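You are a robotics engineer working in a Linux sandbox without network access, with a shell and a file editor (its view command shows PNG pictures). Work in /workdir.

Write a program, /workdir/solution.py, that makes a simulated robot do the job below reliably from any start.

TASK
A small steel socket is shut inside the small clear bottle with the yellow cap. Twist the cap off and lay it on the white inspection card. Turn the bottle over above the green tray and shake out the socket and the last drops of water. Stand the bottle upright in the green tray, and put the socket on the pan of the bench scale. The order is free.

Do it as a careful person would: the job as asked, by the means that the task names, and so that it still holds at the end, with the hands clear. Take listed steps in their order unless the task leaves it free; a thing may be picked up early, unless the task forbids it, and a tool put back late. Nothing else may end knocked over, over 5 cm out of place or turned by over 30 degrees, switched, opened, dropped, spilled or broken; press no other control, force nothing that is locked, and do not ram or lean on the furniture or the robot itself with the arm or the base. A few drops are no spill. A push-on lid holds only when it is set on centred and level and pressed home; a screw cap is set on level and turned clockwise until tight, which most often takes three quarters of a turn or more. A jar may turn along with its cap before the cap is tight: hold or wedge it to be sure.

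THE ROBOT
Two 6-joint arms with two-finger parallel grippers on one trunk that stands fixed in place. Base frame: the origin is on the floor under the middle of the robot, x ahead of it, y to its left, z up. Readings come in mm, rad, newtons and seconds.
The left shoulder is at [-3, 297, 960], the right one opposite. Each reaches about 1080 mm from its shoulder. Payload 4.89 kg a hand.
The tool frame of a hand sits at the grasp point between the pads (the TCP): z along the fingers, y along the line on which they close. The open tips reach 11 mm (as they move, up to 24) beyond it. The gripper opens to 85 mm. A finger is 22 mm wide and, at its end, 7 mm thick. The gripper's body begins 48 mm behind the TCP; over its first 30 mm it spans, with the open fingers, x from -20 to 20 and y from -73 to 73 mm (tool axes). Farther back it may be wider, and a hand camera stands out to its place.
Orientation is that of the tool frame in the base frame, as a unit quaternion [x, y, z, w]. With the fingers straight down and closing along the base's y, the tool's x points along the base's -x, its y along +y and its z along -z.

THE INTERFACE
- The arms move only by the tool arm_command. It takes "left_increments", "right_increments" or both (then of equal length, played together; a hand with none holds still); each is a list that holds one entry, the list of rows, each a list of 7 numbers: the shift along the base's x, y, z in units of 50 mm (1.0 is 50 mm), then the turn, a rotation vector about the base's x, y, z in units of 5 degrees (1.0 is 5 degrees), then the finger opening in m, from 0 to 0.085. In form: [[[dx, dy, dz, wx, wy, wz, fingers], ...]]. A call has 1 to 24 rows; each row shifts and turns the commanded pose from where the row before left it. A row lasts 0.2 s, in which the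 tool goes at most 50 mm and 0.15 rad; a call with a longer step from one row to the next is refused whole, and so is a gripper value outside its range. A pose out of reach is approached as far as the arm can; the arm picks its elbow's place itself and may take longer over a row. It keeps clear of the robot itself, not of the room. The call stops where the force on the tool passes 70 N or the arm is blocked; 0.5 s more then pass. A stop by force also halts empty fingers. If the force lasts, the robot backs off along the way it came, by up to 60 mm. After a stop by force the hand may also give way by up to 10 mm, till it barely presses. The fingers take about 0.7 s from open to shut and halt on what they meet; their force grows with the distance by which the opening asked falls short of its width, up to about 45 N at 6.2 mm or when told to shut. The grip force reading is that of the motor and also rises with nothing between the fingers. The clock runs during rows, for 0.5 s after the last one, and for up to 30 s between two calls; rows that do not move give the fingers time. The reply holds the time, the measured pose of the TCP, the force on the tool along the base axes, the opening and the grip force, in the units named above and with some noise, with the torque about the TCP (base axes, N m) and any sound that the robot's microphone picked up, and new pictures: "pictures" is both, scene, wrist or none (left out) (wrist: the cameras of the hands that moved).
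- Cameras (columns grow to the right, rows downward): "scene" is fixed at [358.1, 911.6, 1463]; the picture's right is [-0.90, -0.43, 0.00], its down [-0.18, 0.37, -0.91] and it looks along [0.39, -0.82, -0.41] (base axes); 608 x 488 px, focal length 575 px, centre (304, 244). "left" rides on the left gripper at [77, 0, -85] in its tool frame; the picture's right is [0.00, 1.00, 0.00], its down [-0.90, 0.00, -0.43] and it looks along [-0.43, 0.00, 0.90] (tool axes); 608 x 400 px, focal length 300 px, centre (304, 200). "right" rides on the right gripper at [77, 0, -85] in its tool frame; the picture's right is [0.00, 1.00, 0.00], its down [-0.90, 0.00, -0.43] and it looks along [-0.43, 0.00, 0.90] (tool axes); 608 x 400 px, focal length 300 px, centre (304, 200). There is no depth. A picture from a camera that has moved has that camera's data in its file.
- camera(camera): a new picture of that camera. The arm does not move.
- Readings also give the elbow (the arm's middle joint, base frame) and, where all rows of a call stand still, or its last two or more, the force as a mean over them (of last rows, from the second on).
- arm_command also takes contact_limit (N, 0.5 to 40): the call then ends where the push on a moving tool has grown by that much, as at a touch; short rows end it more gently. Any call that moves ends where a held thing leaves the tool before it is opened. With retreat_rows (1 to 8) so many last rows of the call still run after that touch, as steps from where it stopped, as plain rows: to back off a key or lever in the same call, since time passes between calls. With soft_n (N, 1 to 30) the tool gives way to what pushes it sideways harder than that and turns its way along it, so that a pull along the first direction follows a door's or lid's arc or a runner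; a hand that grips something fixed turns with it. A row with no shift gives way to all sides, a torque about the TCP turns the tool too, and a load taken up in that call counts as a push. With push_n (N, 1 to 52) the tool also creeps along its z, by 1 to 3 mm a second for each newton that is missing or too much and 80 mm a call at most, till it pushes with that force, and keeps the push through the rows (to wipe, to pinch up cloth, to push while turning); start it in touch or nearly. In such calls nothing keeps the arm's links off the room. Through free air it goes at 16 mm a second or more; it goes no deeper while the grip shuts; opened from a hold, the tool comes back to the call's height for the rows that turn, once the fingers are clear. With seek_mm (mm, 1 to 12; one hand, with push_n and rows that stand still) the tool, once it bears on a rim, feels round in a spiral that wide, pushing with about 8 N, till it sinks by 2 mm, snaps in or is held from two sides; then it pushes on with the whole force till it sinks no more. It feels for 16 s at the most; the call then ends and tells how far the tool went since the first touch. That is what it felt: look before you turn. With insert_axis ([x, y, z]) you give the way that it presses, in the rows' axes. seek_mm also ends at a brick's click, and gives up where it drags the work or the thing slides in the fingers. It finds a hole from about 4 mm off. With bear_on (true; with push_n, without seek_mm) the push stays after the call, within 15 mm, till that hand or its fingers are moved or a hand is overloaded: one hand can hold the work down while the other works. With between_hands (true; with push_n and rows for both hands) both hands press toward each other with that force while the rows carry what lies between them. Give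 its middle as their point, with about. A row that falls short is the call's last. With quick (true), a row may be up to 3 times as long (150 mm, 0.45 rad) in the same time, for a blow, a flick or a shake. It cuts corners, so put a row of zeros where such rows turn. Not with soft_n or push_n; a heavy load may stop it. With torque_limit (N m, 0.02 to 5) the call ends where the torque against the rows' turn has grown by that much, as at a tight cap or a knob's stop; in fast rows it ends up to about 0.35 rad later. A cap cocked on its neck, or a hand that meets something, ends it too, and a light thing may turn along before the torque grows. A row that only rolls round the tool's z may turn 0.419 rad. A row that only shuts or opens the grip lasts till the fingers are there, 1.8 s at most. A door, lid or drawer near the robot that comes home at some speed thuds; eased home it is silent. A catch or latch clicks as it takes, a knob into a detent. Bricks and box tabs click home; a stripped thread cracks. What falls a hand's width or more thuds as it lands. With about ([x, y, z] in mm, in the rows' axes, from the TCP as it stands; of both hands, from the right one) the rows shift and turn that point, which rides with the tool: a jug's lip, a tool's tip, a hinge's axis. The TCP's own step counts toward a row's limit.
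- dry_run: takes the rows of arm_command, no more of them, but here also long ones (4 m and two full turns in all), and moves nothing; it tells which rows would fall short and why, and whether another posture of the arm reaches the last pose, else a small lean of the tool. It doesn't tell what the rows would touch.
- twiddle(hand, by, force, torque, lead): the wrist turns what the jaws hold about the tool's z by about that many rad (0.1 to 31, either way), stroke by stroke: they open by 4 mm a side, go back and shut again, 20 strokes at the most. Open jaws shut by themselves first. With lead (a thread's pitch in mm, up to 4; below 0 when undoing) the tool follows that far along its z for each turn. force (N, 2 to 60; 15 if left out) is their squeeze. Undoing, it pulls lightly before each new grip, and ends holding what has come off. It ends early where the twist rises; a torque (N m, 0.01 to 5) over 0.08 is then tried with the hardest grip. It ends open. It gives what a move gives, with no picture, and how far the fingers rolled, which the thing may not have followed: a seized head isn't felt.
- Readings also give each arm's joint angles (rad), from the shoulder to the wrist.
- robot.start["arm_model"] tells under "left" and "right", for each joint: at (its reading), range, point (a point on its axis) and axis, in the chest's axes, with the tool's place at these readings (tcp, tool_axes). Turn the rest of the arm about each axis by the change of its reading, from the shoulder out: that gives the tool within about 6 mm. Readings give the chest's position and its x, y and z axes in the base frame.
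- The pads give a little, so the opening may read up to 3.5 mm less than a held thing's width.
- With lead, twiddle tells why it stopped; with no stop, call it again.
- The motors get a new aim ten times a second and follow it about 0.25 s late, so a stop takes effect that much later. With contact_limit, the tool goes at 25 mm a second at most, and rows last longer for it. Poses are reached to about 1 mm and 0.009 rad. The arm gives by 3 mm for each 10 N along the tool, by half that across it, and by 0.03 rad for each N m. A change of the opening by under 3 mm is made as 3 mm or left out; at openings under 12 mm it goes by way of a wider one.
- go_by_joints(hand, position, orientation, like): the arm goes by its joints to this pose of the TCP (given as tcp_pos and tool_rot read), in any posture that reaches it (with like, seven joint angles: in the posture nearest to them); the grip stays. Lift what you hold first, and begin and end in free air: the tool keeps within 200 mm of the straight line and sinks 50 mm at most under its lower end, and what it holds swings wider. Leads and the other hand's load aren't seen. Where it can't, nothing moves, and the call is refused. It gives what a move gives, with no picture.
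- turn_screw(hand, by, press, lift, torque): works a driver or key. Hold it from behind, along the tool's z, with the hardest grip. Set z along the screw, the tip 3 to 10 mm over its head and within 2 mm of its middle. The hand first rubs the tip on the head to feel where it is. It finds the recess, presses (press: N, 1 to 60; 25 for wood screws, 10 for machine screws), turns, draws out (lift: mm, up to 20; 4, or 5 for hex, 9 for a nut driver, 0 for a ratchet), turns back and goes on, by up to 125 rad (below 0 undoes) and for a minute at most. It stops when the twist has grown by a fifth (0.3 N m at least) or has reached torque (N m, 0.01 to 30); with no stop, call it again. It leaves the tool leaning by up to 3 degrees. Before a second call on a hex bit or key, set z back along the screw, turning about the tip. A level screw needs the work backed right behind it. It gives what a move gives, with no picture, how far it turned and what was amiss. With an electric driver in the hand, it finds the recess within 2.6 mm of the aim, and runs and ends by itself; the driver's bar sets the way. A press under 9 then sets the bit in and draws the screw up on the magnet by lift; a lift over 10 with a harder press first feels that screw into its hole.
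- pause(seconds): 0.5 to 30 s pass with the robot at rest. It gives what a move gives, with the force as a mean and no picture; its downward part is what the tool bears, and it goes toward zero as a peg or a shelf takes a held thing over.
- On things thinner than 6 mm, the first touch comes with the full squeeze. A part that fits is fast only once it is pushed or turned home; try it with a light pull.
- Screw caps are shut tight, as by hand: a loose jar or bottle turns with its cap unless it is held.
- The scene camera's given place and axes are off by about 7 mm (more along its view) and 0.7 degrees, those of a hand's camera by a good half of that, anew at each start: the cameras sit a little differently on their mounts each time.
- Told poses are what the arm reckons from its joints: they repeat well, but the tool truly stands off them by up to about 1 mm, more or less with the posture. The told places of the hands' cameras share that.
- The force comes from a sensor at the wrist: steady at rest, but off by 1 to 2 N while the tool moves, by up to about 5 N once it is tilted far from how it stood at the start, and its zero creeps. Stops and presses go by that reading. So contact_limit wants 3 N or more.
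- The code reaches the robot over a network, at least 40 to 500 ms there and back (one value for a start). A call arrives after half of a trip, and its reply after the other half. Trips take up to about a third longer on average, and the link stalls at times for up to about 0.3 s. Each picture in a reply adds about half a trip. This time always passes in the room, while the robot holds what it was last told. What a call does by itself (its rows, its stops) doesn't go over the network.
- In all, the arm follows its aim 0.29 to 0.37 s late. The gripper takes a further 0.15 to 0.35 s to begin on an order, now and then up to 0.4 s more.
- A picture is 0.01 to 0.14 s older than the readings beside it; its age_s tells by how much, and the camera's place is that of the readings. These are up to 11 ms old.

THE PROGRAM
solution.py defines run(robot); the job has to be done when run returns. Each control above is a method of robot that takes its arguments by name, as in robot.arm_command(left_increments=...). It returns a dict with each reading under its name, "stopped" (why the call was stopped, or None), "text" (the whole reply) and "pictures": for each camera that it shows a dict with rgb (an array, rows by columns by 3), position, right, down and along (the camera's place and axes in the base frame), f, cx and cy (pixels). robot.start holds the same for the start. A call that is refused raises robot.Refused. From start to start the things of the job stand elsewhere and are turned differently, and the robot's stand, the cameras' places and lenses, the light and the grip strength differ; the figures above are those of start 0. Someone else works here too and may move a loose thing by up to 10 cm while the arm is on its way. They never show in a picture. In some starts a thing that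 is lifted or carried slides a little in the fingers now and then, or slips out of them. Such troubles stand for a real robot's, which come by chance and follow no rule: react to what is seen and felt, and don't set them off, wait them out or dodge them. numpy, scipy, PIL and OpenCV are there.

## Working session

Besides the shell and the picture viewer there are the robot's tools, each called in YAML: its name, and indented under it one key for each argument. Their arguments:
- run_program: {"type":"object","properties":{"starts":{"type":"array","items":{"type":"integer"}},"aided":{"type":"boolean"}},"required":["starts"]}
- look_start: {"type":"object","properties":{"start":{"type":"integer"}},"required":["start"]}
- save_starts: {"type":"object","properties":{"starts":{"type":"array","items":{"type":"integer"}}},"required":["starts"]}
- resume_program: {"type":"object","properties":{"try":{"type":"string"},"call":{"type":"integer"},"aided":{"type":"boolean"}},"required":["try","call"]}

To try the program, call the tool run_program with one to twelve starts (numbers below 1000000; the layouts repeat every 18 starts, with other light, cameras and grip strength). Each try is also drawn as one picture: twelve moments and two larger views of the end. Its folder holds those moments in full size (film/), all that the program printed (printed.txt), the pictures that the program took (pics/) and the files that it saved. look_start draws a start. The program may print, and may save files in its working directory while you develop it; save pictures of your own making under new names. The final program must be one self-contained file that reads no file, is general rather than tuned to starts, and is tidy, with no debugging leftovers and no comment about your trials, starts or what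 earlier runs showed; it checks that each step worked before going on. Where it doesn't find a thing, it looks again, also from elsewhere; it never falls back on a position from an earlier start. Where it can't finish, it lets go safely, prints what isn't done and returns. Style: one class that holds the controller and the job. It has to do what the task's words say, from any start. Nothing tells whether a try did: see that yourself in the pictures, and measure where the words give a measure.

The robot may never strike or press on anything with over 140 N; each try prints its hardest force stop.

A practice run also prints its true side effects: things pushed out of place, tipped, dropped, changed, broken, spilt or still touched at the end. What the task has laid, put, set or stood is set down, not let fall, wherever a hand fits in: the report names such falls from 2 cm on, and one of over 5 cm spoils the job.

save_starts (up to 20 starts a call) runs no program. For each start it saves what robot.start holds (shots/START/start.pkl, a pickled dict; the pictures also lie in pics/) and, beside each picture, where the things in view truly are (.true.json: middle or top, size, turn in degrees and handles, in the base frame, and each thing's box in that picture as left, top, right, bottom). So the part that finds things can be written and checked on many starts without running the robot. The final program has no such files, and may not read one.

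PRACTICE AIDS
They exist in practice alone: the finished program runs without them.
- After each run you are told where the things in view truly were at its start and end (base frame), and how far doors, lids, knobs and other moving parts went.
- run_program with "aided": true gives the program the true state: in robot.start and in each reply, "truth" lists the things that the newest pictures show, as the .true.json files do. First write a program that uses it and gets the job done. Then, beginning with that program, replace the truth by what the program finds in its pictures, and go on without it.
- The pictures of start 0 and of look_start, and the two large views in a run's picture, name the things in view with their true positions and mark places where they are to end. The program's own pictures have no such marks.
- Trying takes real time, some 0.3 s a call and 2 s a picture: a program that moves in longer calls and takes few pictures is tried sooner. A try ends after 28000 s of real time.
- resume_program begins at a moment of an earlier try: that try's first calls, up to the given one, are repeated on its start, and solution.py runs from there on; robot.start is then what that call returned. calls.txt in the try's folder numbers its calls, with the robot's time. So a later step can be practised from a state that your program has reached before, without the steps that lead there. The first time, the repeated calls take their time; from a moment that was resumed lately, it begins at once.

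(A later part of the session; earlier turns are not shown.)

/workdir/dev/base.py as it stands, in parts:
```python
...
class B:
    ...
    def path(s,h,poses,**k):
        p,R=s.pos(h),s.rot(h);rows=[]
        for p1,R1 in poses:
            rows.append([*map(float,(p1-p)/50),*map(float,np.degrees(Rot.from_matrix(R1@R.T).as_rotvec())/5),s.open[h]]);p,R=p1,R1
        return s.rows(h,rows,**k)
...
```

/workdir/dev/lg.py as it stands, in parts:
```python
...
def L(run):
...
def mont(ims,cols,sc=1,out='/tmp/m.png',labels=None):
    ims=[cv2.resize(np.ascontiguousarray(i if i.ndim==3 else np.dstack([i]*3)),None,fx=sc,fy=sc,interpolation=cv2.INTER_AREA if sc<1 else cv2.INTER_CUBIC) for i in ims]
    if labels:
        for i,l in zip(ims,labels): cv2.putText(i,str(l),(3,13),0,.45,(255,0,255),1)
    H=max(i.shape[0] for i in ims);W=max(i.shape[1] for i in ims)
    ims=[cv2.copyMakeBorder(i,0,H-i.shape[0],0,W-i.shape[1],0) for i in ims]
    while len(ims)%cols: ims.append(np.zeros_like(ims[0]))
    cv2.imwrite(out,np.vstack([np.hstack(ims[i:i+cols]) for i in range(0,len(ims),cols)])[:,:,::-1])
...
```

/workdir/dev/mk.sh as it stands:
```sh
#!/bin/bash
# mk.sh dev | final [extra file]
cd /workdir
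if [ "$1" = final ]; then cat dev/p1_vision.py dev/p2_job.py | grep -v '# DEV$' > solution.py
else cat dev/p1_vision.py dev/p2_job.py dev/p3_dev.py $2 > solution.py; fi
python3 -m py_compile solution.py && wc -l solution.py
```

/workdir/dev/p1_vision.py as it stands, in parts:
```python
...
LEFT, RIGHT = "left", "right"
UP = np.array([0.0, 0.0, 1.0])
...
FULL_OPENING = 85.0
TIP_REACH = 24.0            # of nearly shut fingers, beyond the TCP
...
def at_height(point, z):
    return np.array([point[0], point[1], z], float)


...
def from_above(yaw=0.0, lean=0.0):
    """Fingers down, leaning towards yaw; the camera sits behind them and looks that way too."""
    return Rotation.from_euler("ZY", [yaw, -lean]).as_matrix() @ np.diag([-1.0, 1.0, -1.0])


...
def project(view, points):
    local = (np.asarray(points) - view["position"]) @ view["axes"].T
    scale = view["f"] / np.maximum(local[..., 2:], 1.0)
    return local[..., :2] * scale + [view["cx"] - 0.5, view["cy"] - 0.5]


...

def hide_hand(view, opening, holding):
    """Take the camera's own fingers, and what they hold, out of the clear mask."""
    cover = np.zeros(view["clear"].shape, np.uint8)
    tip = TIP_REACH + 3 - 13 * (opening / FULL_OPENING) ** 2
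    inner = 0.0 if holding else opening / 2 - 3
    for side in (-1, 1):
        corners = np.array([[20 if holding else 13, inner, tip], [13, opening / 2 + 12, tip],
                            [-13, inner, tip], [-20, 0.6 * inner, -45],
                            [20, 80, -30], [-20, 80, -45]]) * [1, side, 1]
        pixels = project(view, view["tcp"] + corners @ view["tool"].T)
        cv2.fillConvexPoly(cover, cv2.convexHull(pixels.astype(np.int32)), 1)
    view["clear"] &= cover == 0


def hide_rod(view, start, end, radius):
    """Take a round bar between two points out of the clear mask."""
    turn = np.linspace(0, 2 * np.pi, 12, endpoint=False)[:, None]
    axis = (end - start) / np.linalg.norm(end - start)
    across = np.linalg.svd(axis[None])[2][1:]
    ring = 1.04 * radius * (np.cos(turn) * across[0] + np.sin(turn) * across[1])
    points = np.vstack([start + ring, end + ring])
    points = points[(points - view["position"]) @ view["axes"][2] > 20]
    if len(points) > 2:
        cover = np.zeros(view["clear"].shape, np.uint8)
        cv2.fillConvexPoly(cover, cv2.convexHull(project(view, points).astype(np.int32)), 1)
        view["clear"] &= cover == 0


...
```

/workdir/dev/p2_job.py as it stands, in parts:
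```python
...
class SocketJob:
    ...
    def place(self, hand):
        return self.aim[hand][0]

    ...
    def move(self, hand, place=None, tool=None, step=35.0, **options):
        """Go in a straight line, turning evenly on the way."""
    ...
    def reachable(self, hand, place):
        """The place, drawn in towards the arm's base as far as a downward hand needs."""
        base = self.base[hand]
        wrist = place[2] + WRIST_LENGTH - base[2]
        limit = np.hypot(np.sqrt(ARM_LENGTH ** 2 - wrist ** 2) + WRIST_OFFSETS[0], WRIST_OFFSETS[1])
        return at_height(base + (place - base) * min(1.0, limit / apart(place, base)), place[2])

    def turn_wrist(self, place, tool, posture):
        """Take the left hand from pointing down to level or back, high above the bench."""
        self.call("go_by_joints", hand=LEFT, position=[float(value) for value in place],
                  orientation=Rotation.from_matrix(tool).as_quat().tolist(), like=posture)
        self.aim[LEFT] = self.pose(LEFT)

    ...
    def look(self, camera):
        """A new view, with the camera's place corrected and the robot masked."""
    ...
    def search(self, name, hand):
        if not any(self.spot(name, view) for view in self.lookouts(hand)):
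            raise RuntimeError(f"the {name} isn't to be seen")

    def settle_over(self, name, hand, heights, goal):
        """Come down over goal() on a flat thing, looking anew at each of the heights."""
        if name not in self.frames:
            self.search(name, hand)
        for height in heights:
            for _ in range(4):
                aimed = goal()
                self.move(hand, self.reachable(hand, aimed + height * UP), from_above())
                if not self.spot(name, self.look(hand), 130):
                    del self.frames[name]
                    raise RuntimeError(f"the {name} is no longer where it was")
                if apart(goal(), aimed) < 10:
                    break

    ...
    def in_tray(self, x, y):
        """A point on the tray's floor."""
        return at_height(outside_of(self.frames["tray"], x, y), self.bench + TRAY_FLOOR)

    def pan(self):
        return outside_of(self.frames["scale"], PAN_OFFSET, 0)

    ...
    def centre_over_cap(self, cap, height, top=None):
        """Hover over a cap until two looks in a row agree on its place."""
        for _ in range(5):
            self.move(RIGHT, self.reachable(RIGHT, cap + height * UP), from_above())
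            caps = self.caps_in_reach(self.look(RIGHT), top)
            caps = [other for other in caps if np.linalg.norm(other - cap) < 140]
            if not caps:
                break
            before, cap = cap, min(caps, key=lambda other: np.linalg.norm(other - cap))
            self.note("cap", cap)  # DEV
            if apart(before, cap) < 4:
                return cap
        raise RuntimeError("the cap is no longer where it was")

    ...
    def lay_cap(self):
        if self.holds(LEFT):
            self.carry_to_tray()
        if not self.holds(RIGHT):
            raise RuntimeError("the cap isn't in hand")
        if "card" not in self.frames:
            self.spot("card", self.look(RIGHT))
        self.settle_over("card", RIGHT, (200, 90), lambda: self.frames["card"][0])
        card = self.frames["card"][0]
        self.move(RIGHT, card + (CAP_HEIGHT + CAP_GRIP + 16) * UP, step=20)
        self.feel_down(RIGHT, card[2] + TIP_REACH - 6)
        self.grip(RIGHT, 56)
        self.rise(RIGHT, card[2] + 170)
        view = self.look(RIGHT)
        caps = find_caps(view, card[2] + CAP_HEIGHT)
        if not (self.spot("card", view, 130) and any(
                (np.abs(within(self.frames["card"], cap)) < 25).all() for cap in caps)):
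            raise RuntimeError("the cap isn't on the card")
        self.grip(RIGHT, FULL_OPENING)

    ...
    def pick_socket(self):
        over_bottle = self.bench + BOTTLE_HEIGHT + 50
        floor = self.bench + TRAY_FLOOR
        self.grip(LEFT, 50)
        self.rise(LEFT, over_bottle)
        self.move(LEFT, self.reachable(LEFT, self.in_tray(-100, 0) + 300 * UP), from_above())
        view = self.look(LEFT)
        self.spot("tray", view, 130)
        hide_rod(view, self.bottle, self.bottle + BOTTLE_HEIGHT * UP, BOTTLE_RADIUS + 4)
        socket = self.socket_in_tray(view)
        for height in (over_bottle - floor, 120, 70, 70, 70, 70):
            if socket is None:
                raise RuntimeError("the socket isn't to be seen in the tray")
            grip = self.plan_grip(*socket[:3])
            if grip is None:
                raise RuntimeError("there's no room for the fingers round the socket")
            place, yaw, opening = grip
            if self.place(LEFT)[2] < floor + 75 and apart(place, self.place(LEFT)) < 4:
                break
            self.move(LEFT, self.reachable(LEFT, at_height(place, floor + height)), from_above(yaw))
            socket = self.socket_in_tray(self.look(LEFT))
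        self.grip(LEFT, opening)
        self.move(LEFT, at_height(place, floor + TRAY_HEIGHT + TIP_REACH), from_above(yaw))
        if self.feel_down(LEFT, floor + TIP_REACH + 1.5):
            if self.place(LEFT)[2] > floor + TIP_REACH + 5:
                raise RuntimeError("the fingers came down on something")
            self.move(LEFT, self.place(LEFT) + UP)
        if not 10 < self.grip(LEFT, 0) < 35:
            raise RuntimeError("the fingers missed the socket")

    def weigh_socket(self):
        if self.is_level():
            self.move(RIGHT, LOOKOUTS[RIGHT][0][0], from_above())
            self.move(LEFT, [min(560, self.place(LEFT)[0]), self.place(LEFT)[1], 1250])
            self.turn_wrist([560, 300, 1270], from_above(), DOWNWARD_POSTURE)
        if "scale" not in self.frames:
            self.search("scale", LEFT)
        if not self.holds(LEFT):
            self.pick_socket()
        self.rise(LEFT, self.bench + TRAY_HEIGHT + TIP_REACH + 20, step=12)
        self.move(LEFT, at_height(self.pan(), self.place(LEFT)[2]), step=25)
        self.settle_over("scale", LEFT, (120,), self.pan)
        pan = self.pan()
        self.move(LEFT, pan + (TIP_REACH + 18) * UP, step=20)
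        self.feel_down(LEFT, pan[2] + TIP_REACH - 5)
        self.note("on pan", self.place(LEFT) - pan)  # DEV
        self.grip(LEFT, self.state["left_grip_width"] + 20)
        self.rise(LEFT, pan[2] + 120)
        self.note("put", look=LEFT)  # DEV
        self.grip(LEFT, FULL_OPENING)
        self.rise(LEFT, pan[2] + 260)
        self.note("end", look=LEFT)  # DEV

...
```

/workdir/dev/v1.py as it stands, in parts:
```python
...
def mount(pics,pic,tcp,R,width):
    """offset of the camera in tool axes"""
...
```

```bash
cd /workdir; cat runs/011_start6/log.txt | cut -c1-200 | tail -110; grep -n 'on pan' runs/011_start4/log.txt
```

```text
24 38.7 grip_bottle/open_bottle left [ 591.7 -217.1 1045.3] w 85.1 F [-2.3, 1.9, 1.5]  
25 40.4 grip_bottle/open_bottle left [ 675.1 -316.6  984.9] w 85.1 F [-2.3, 0.7, 0.8]  
26 42.1 grip_bottle/open_bottle left [ 718.2 -368.1  985. ] w 85.1 F [-2.0, 0.9, 0.8]  
27 44.4 grip/grip_bottle left [ 718.  -368.1  985.2] w 59.1 F [-2.7, 3.7, 0.3]  
28 67.5 open_bottle/_run_code right [ 719.3 -371.6 1116.4] w 31.4 F [-0.2, 0.1, 0.1] it has come off its thread and is still held ['fingers rolled: -5.585', 'strokes: 3']
29 68.8 open_bottle/_run_code right [ 719.2 -371.6 1136.7] w 31.4 F [-0.5, -0.1, 0.6]  
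30 70.1 rise/open_bottle right [ 719.2 -371.6 1187.9] w 31.4 F [-0.5, 0.3, 0.0]  
31 75.0 open_bottle/_run_code right [ 719.7 -371.7 1188. ] w 31.4 F [0.2, 0.1, 0.4]  
32 76.7 rise/carry_to_tray left [ 717.9 -368.4 1034. ] w 59.1 F [-1.9, 0.3, 0.4]  
33 82.2 carry_to_tray/lay_cap left [ 727.8  227.1 1033.9] w 58.4 F [-0.7, 0.8, -2.3]  
34 83.5 carry_to_tray/lay_cap left [ 728.8  301.1 1033.7] w 58.4 F [0.4, 2.2, -3.2]  
      [9] truth water bottle [ 732.  301. 1036.] yaw 47.0 tilt 0
      [9] truth 10 mm socket [732. 300. 947.] yaw 47.0 tilt 0
      [9] truth lid [ 719. -371. 1171.] yaw -179.0 tilt 0
   note card 1.0 [ 737.9 -160.1  881.7] 0.27
36 89.6 settle_over/lay_cap right [ 738.7 -160.  1082.4] w 31.4 F [0.0, 0.0, -0.3]  
      [10] truth lid [ 738. -160. 1065.] yaw -179.0 tilt 0
   note card 1.0 [ 736.  -159.7  881.7] 0.27
38 91.5 settle_over/lay_cap right [ 736.2 -159.2  972.3] w 31.4 F [-0.3, 0.2, -0.2]  
      [11] truth lid [ 736. -159.  955.] yaw -179.0 tilt 0
   note card 0.83 [ 735.4 -159.6  881.7] 0.23
40 94.1 lay_cap/_run_code right [ 735.7 -160.   922.8] w 31.4 F [0.2, -0.2, 0.3]  
41 98.3 feel_down/lay_cap right [ 735.5 -160.3  906.1] w 31.4 F [0.3, -0.1, 1.5] stopped in row 18 (right hand): the force on the tool changed by as much as was asked; the commanded pose now  
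42 99.4 feel_down/lay_cap right [ 735.5 -160.3  906.1] w 31.4 F [-0.1, 0.1, 1.6]  
43 101.1 grip/lay_cap right [ 735.5 -160.3  906.1] w 56.1 F [0.3, 0.6, 0.8]  
44 103.2 rise/lay_cap right [ 735.2 -160.1 1052.4] w 56.1 F [-0.5, -0.2, 0.0]  
      [12] truth lid [ 736. -160.  889.] yaw -180.0 tilt 0
   note card 1.0 [ 736.  -159.6  881.7] 0.26
46 106.2 grip/lay_cap right [ 735.2 -160.  1052.3] w 85.1 F [-0.5, 0.1, -0.1]  
47 107.7 rise/watch_tray right [ 734.9 -159.9 1149.6] w 85.1 F [-0.1, 0.0, 0.5]  
48 110.6 watch_tray/empty_bottle right [ 619.8  -59.  1250.6] w 85.1 F [1.5, -1.5, 0.2]  
   note tray 0.9 [773.7 322.  911.7] -0.01
   note scale 0.98 [720.8  37.9 897.7] -0.01
50 118.9 shake_out/empty_bottle left [ 729.7  292.3 1029.5] w 58.4 F [-0.2, 1.8, -2.6]  
51 124.4 shake_out/empty_bottle left [ 729.4  195.  1006.4] w 58.1 F [-1.1, 1.4, -3.1]  
52 127.9 shake_out/empty_bottle left [ 729.   276.9 1027.6] w 58.1 F [-1.4, 0.9, -3.2]  
53 130.2 shake_out/empty_bottle left [ 728.9  277.2 1028. ] w 58.1 F [-0.4, 2.1, -2.8]  
54 132.5 shake_out/empty_bottle left [ 729.2  277.3 1027.8] w 58.1 F [-0.5, 2.1, -2.6]  
      [14] truth water bottle [ 727.  277. 1029.] yaw -45.0 tilt 171
      [14] truth 10 mm socket [743. 318. 892.] yaw 51.0 tilt 90
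   note shaken 40
56 135.8 shake_out/empty_bottle left [ 728.5  277.6 1027. ] w 58.1 F [-1.1, 2.3, -2.6]  
57 138.9 shake_out/empty_bottle left [ 729.3  277.2 1027.4] w 58.1 F [-2.0, 1.4, -3.5]  
   note shaken 100
59 142.4 shake_out/empty_bottle left [ 729.6  277.1 1026.9] w 58.1 F [-0.8, 2.1, -2.5]  
60 145.5 shake_out/empty_bottle left [ 729.6  277.2 1027.5] w 58.1 F [-0.4, 1.6, -2.5]  
      [16] truth water bottle [ 720.  277. 1023.] yaw -45.0 tilt 172
   note shaken 100
62 151.2 shake_out/empty_bottle left [ 729.4  278.6 1029.2] w 58.1 F [-1.1, 1.5, -2.8]  
63 152.1 shake_out/empty_bottle left [ 729.8  292.5 1030.8] w 58.1 F [-1.0, 1.2, -3.3]  
64 154.4 empty_bottle/_run_code left [ 885.6  385.9 1030. ] w 58.1 F [-1.1, 0.4, -3.3]  
65 155.3 watch_tray/empty_bottle right [ 619.6  -57.3 1250.5] w 85.1 F [1.2, -1.0, 0.8]  
      [17] truth water bottle [ 876.  385. 1033.] yaw 45.0 tilt 1
   note tray 0.86 [773.8 321.7 911.7] -0.02
   note socket [747.3 316.7 892.2] 2.43 28.04 16.99
67 157.6 stand_bottle/_run_code left [ 885.3  385.8 1030. ] w 58.1 F [-1.2, 0.8, -3.4]  
68 158.7 stand_bottle/_run_code left [ 884.9  385.1 1012.4] w 58.1 F [-0.3, 1.2, -3.1]  
69 164.4 feel_down/stand_bottle left [886.2 385.5 987.4] w 58.1 F [-0.9, 1.2, -2.2] stopped in row 24 (left hand): the force on the tool changed by as much as was asked; the commanded pose now l 
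70 165.5 feel_down/stand_bottle left [886.1 385.5 987.4] w 58.1 F [-0.7, 1.6, -2.1]  
   note stood [  1.5   0.5 103.7]
71 167.1 grip/stand_bottle left [886.1 385.5 987.4] w 85.1 F [-1.0, 1.4, -2.8]  
72 168.8 stand_bottle/_run_code left [795.9 385.2 987.2] w 85.1 F [0.0, 1.0, -2.8]  
      [18] truth water bottle [878. 385. 990.] yaw 43.0 tilt 0
   note released
   note released
75 172.1 weigh_socket/_run_code right [ 599.8 -339.1 1279.9] w 85.1 F [-0.4, -0.2, 0.3]  
76 175.2 weigh_socket/_run_code left [ 559.1  384.9 1249.9] w 85.1 F [0.2, 1.4, -3.2]  
77 179.2 turn_wrist/weigh_socket left [ 560.4  299.8 1270. ] w 85.1 F [-0.2, 0.0, -0.7]  
78 180.9 grip/pick_socket left [ 560.2  299.8 1270.1] w 50.5 F [-0.5, 0.1, -0.4]  
79 182.6 pick_socket/weigh_socket left [ 673.5  323.1 1183.6] w 50.5 F [0.3, 0.8, 0.7]  
   note tray 0.88 [770.6 318.4 911.7] -0.01
   note socket [745.1 317.7 892.2] 2.43 27.53 11.9
81 185.9 pick_socket/weigh_socket left [ 745.4  318.1 1142.5] w 50.5 F [-0.1, 0.8, 1.3]  
   note socket [744.4 316.7 892.2] 2.44 28.68 11.07
83 187.8 pick_socket/weigh_socket left [ 743.8  317.  1003.4] w 50.5 F [1.6, 1.1, 0.8]  
   note socket [744.  316.4 892.2] 2.45 27.99 12.02
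85 189.2 pick_socket/weigh_socket left [743.7 316.9 953.9] w 50.5 F [0.6, 1.1, 1.1]  
   note socket [744.4 316.  892.2] 2.45 28.21 11.99
87 191.0 grip/pick_socket left [743.8 316.9 953.5] w 37.3 F [0.2, 0.8, 1.0]  
88 191.9 pick_socket/weigh_socket left [743.9 317.  940. ] w 37.3 F [0.5, 0.9, 1.3]  
89 197.4 feel_down/pick_socket left [744.1 316.4 910.4] w 37.3 F [0.4, 1.8, 0.8]  
90 198.5 feel_down/pick_socket left [744.1 316.2 908.4] w 37.3 F [-0.1, 1.1, 0.5]  
91 200.2 grip/pick_socket left [744.2 316.5 908.9] w 17.2 F [0.8, 0.8, 1.6]  
92 201.7 rise/weigh_socket left [743.7 316.4 954.6] w 17.2 F [0.4, 1.2, -0.1]  
93 204.8 weigh_socket/_run_code left [738.3  38.2 954.5] w 17.2 F [-0.1, 0.9, -0.1]  
94 206.8 settle_over/weigh_socket left [ 738.4   37.7 1017.3] w 17.2 F [0.1, 1.1, -0.7]  
      [24] truth green finished parts tray [772. 323. 896.] yaw 0.0 tilt 0
      [24] truth 10 mm socket [735.  38. 996.] yaw 108.0 tilt 79
   note scale 0.61 [718.6  66.9 897.7] -1.57
96 210.3 rise/lookouts left [ 725.3   44.9 1178.6] w 17.2 F [1.0, 1.1, 0.3]  
97 212.8 lookouts/search left [ 599.6  300.5 1249. ] w 17.2 F [0.5, 1.2, -0.8]  
      [25] truth 10 mm socket [ 599.  301. 1228.] yaw 115.0 tilt 74
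   note scale 0.59 [676.6 113.9 897.7] 0.0
99 219.6 lookouts/search left [ 559.2  100.3 1259.3] w 17.2 F [0.2, 1.9, -0.2]  
      [26] truth 10 mm socket [ 561.  101. 1238.] yaw 122.0 tilt 68
   note scale 0.93 [721.7  40.5 897.7] 0.0
101 227.2 weigh_socket/_run_code left [ 739.6   41.7 1258.9] w 17.2 F [0.3, 1.3, -0.2]  
102 229.3 settle_over/weigh_socket left [ 738.7   41.4 1017.1] w 16.8 F [0.6, 0.2, 1.0]  
      [27] truth 10 mm socket [736.  42. 997.] yaw 104.0 tilt 80
   note scale 0.6 [716.5  65.  897.7] -1.57
104 232.6 rise/lookouts left [ 727.6   49.  1178.8] w 16.8 F [1.2, 0.8, -0.7]  
105 235.1 lookouts/search left [ 599.7  301.8 1249.8] w 16.8 F [0.5, 0.6, 0.2]  
      [28] truth 10 mm socket [ 599.  302. 1230.] yaw 111.0 tilt 74
   note scale 0.97 [722.4  42.1 897.7] -0.01
107 243.7 weigh_socket/_run_code left [ 732.4   55.5 1248.9] w 16.8 F [0.5, 1.0, 0.4]  
108 244.8 weigh_socket/_run_code left [ 732.4   55.6 1248.6] w 16.8 F [0.4, 0.2, 0.4]  
109 245.7 weigh_socket/_run_code left [ 733.4   53.  1247.2] w 16.8 F [0.6, 1.4, 0.2]  
110 246.8 weigh_socket/_run_code left [ 733.4   53.  1247.2] w 16.8 F [0.6, 1.2, 0.5]  
      [29] truth 10 mm socket [ 733.   53. 1227.] yaw 111.0 tilt 73
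   note final
120:   note on pan [-0.9  1.  24.6]
```

View /workdir/runs/011_start4/film.png

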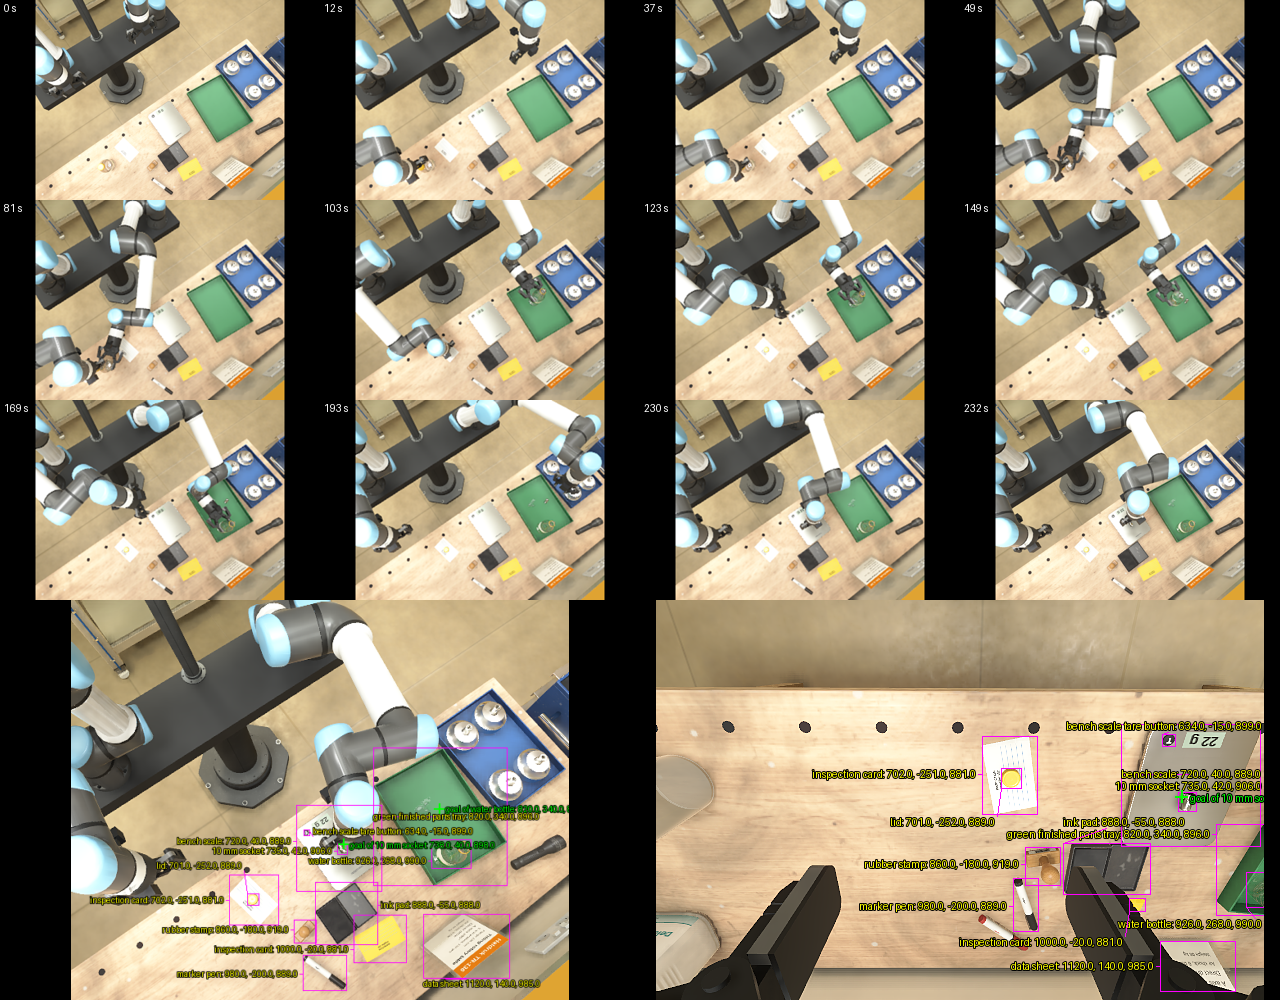

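```bash
cd /workdir; cat > dev/tv.py <<'E'
import sys,time;sys.path.insert(0,'/workdir/dev')
from lg import L,sel,runs,mont
exec(open('/workdir/dev/p1_vision.py').read()+open('/workdir/dev/p2_job.py').read())
np.set_printoptions(precision=1,suppress=True,linewidth=200)
class Replay(SocketJob):
    def __init__(s,e):
        s.e=e;s.state=dict(e['st']);s.aim=dict(e['aim']);s.opening=dict(e['opening']);s.mount=e['mount'] or {h:np.zeros(3) for h in(LEFT,RIGHT)}
        for h in(LEFT,RIGHT): s.mount.setdefault(h,np.zeros(3))
        s.bench=e['bench'] or 880;s.frames=dict(e['frames']);s.base={LEFT:np.array([60,420,960.]),RIGHT:np.array([60,-420,960.])};s.socket=s.bottle=None
    def call(s,c,**a): return {'pictures':{s.e['cam']:s.e['pic']}}
    def note(s,*a,**k): s.noted=a
def V(e): return Replay(e).look(e['cam'])
def T(e,n):
    t=e['T'].get(n);return None if t is None else np.array(t.get('centre',t.get('top')),float)
def dy(a,b): return round((np.degrees(a)-b+90)%180-90,1)
def masked(v):
    im=v['rgb'].copy();im[~v['clear'],0]=255;return im
E
python3 - <<'E'
import sys;sys.path.insert(0,'/workdir/dev')
from tv import *
A=L('011_start6');B=L('011_start4')
for i,e in enumerate(A): print(i,e['tag'],e['cam'],T(e,'green finished parts tray'))
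es=[A[24],A[25],A[17],A[18],A[20],A[23]]+B[-4:-1]
mont([masked(V(e)) for e in es],3,.75,labels=[e['tag'] for e in es])
E
```

```text
0 start scene [770. 320. 896.]
1 start right [770. 320. 896.]
2 start left [770. 320. 896.]
3 survey/_run_code left [770. 320. 896.]
4 survey/_run_code right [770. 320. 896.]
5 lookouts/grip_bottle_cap right [770. 320. 896.]
6 centre_over_cap/grip_bottle_cap right [770. 320. 896.]
7 centre_over_cap/grip_bottle_cap right [770. 320. 896.]
8 lookouts/search left [770. 320. 896.]
9 lay_cap/_run_code right [770. 320. 896.]
10 settle_over/lay_cap right [770. 320. 896.]
11 settle_over/lay_cap right [770. 320. 896.]
12 lay_cap/_run_code right [770. 320. 896.]
13 watch_tray/empty_bottle right [770. 320. 896.]
14 shaken right [770. 320. 896.]
15 shaken right [770. 320. 896.]
16 shaken right [770. 320. 896.]
17 watch_tray/empty_bottle right [770. 320. 896.]
18 released left [770. 320. 896.]
19 released right [770. 320. 896.]
20 pick_socket/weigh_socket left [770. 320. 896.]
21 pick_socket/weigh_socket left [770. 320. 896.]
22 pick_socket/weigh_socket left [770. 320. 896.]
23 pick_socket/weigh_socket left [770. 320. 896.]
24 settle_over/weigh_socket left [772. 323. 896.]
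25 lookouts/search left [772. 323. 896.]
26 lookouts/search left [772. 323. 896.]
27 settle_over/weigh_socket left [772. 323. 896.]
28 lookouts/search left [772. 323. 896.]
29 final scene [772. 323. 896.]
```

View /tmp/m.png

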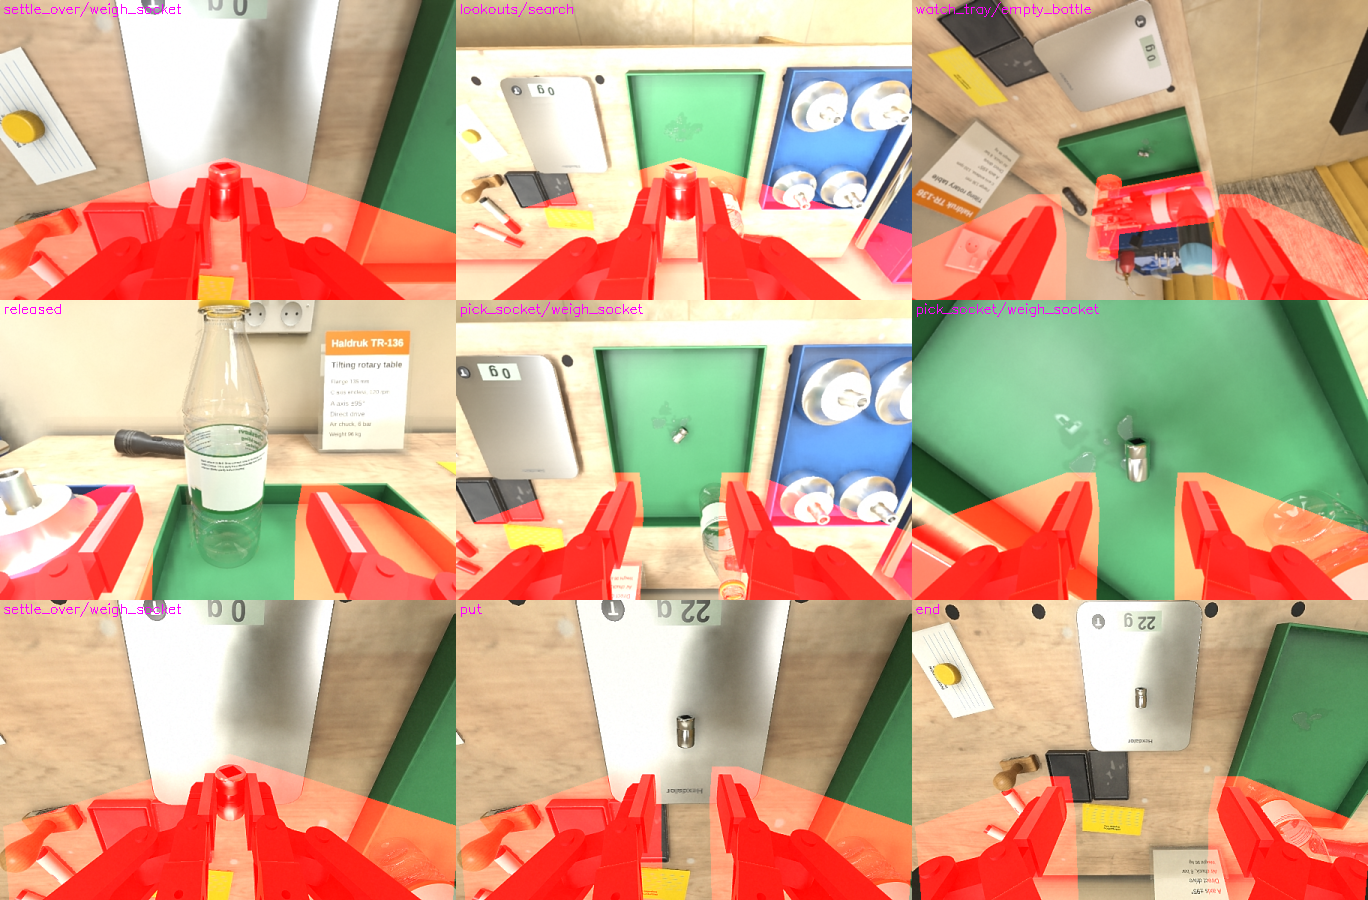

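```bash
cd /workdir; python3 - <<'E'
s=open('dev/p1_vision.py').read()
a=s.index('def hide_hand');b=s.index('def hide_rod')
s=s[:a]+'''def hide_hand(view, opening, holding):
    """Take the camera's own fingers, and what they hold, out of the clear mask."""
    cover = np.zeros(view["clear"].shape, np.uint8)
    tip, gap = TIP_REACH + 2 - 13 * (opening / FULL_OPENING) ** 2, opening / 2
    inner, front = (0.0, 20.0) if holding else (gap - 2, 13.0)
    finger = [[front, inner, tip], [13, gap + 10, tip], [-13, inner, tip],
              [13, gap + 17, tip - 45], [-13, inner, tip - 45]]
    links = [[15, inner, tip - 40], [16, gap + 22, tip - 38], [-15, inner - 4, tip - 40],
             [22, 0.4 * gap + 56, -45], [-22, 0.4 * gap, -48]]
    for corners in (finger, links):
        for side in (-1, 1):
            points = view["tcp"] + np.multiply(corners, [1, side, 1]) @ view["tool"].T
            cv2.fillConvexPoly(cover, cv2.convexHull(project(view, points).astype(np.int32)), 1)
    view["clear"] &= cover == 0


'''+s[b:]
open('dev/p1_vision.py','w').write(s)
E
python3 - <<'E'
import sys;sys.path.insert(0,'/workdir/dev')
from tv import *
A=L('011_start6');B=L('011_start4')
es=[A[24],A[3],A[7],A[11],A[12],A[23]]+B[-4:-1]
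mont([masked(V(e)) for e in es],3,.75,labels=[e['tag'] for e in es])
E
```

```text
(no output)
```

View /tmp/m.png

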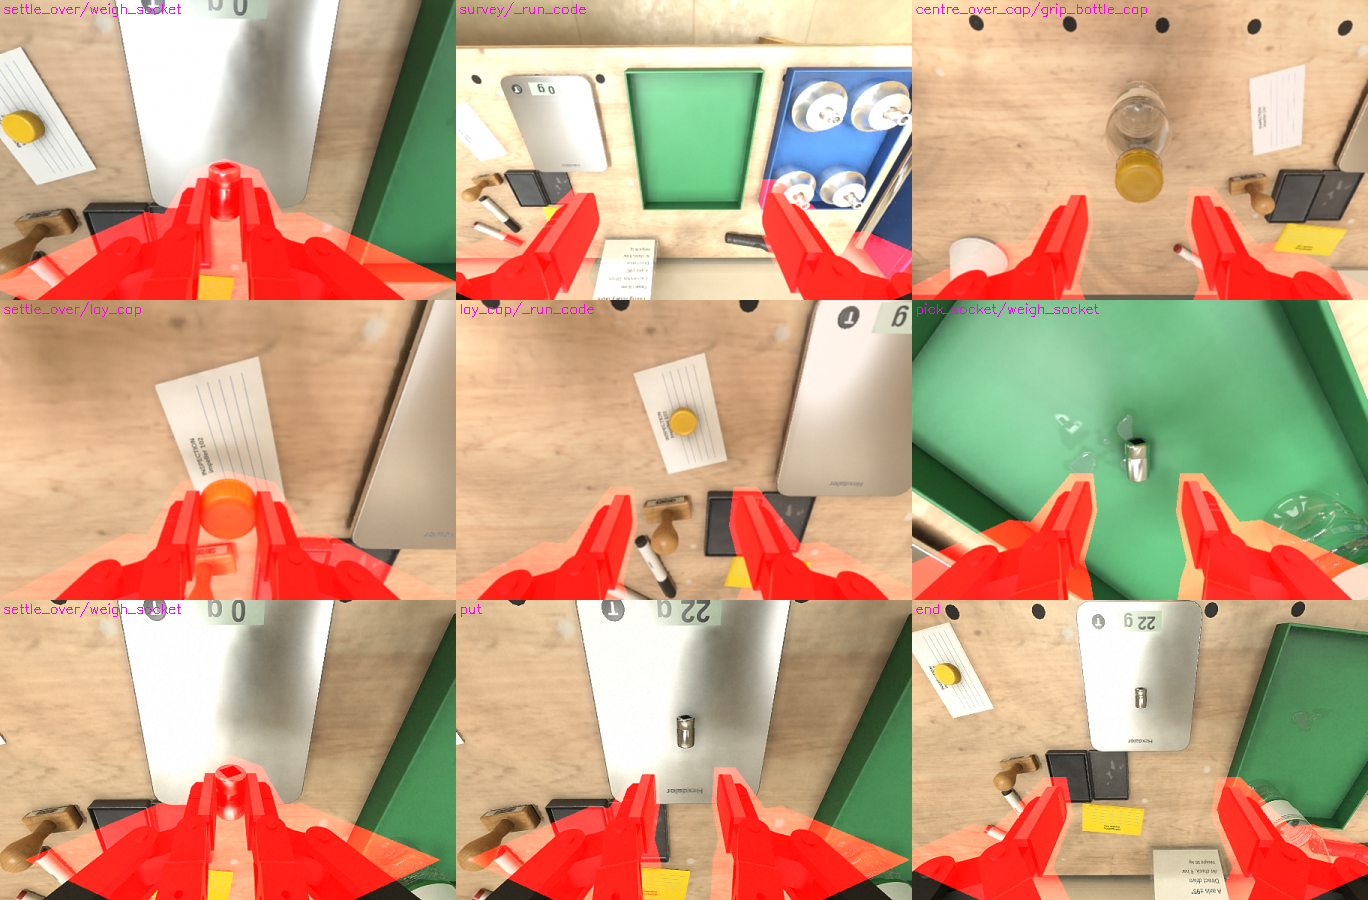

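```bash
cd /workdir; python3 - <<'E'
s=open('dev/p1_vision.py').read()
s=s.replace("[22, 0.4 * gap + 56, -45], [-22, 0.4 * gap, -48]]","[22, 0.4 * gap + 56, -45], [22, 0.4 * gap + 56, -70], [-22, 0.4 * gap, -48]]")
open('dev/p1_vision.py','w').write(s)
s=open('dev/p2_job.py').read()
s=s.replace('''    def settle_over(self, name, hand, heights, goal):
        """Come down over goal() on a flat thing, looking anew at each of the heights."""
        if name not in self.frames:
            self.search(name, hand)
        for height in heights:
            for _ in range(4):
                aimed = goal()
                self.move(hand, self.reachable(hand, aimed + height * UP), from_above())
''','''    def settle_over(self, name, hand, offsets, goal):
        """Come down over goal() on a flat thing, looking anew at each offset from it."""
        if name not in self.frames:
            self.search(name, hand)
        for offset in offsets:
            for _ in range(4):
                aimed = goal()
                self.hover(hand, aimed + offset)
''')
s=s.replace('''    def turn_wrist(self''','''    def hover(self, hand, place, yaw=0.0, step=35.0):
        self.move(hand, self.reachable(hand, place), from_above(yaw), step)

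    def turn_wrist(self''')
s=s.replace('self.move(RIGHT, self.reachable(RIGHT, cap + height * UP), from_above())','self.hover(RIGHT, cap + height * UP)')
s=s.replace('RIGHT, (200, 90), lambda','RIGHT, (200 * UP, 90 * UP), lambda')
s=s.replace('self.move(LEFT, self.reachable(LEFT, self.in_tray(-100, 0) + 300 * UP), from_above())','self.hover(LEFT, self.in_tray(-100, 0) + 300 * UP)')
s=s.replace('self.move(LEFT, self.reachable(LEFT, at_height(place, floor + height)), from_above(yaw))','self.hover(LEFT, at_height(place, floor + height), yaw)')
s=s.replace('floor + TIP_REACH + 1.5','floor + TIP_REACH + 3').replace('floor + TIP_REACH + 5','floor + TIP_REACH + 6').replace('self.move(LEFT, self.place(LEFT) + UP)','self.move(LEFT, self.place(LEFT) + 2 * UP)')
s=s.replace('''        self.move(LEFT, at_height(self.pan(), self.place(LEFT)[2]), step=25)
        self.settle_over("scale", LEFT, (120,), self.pan)''','''        self.move(LEFT, self.reachable(LEFT, at_height(self.pan(), self.place(LEFT)[2])), step=25)
        self.settle_over("scale", LEFT, [[-40, 0, 125]], self.pan)''')
open('dev/p2_job.py','w').write(s)
E
dev/mk.sh dev
cat > dev/sum.py <<'E'
import sys,glob,re
for d in sorted(glob.glob(f'/workdir/runs/{sys.argv[1]}*'),key=lambda d:int(d.split('start')[-1])):
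    t=open(d+'/log.txt').read().split('\n')
    f=lambda k:[l.split(k)[1].strip() for l in t if k in l]
    odd=[l[:170] for l in t if re.match(r'\d',l) and re.search(r'\] \S',l.split(' F ')[-1]) and 'as was asked' not in l and 'come off' not in l]
    print(d.split('/')[-1],'bench',f('note bench'),'stood',f('note stood'),'pan',f('note on pan'),'scale',[x.split()[0] for x in f('note scale')],'card',[x.split()[0] for x in f('note card')],'tray',[x.split()[0] for x in f('note tray')])
    for l in odd: print('    ',l)
E
```

```text
840 solution.py
```

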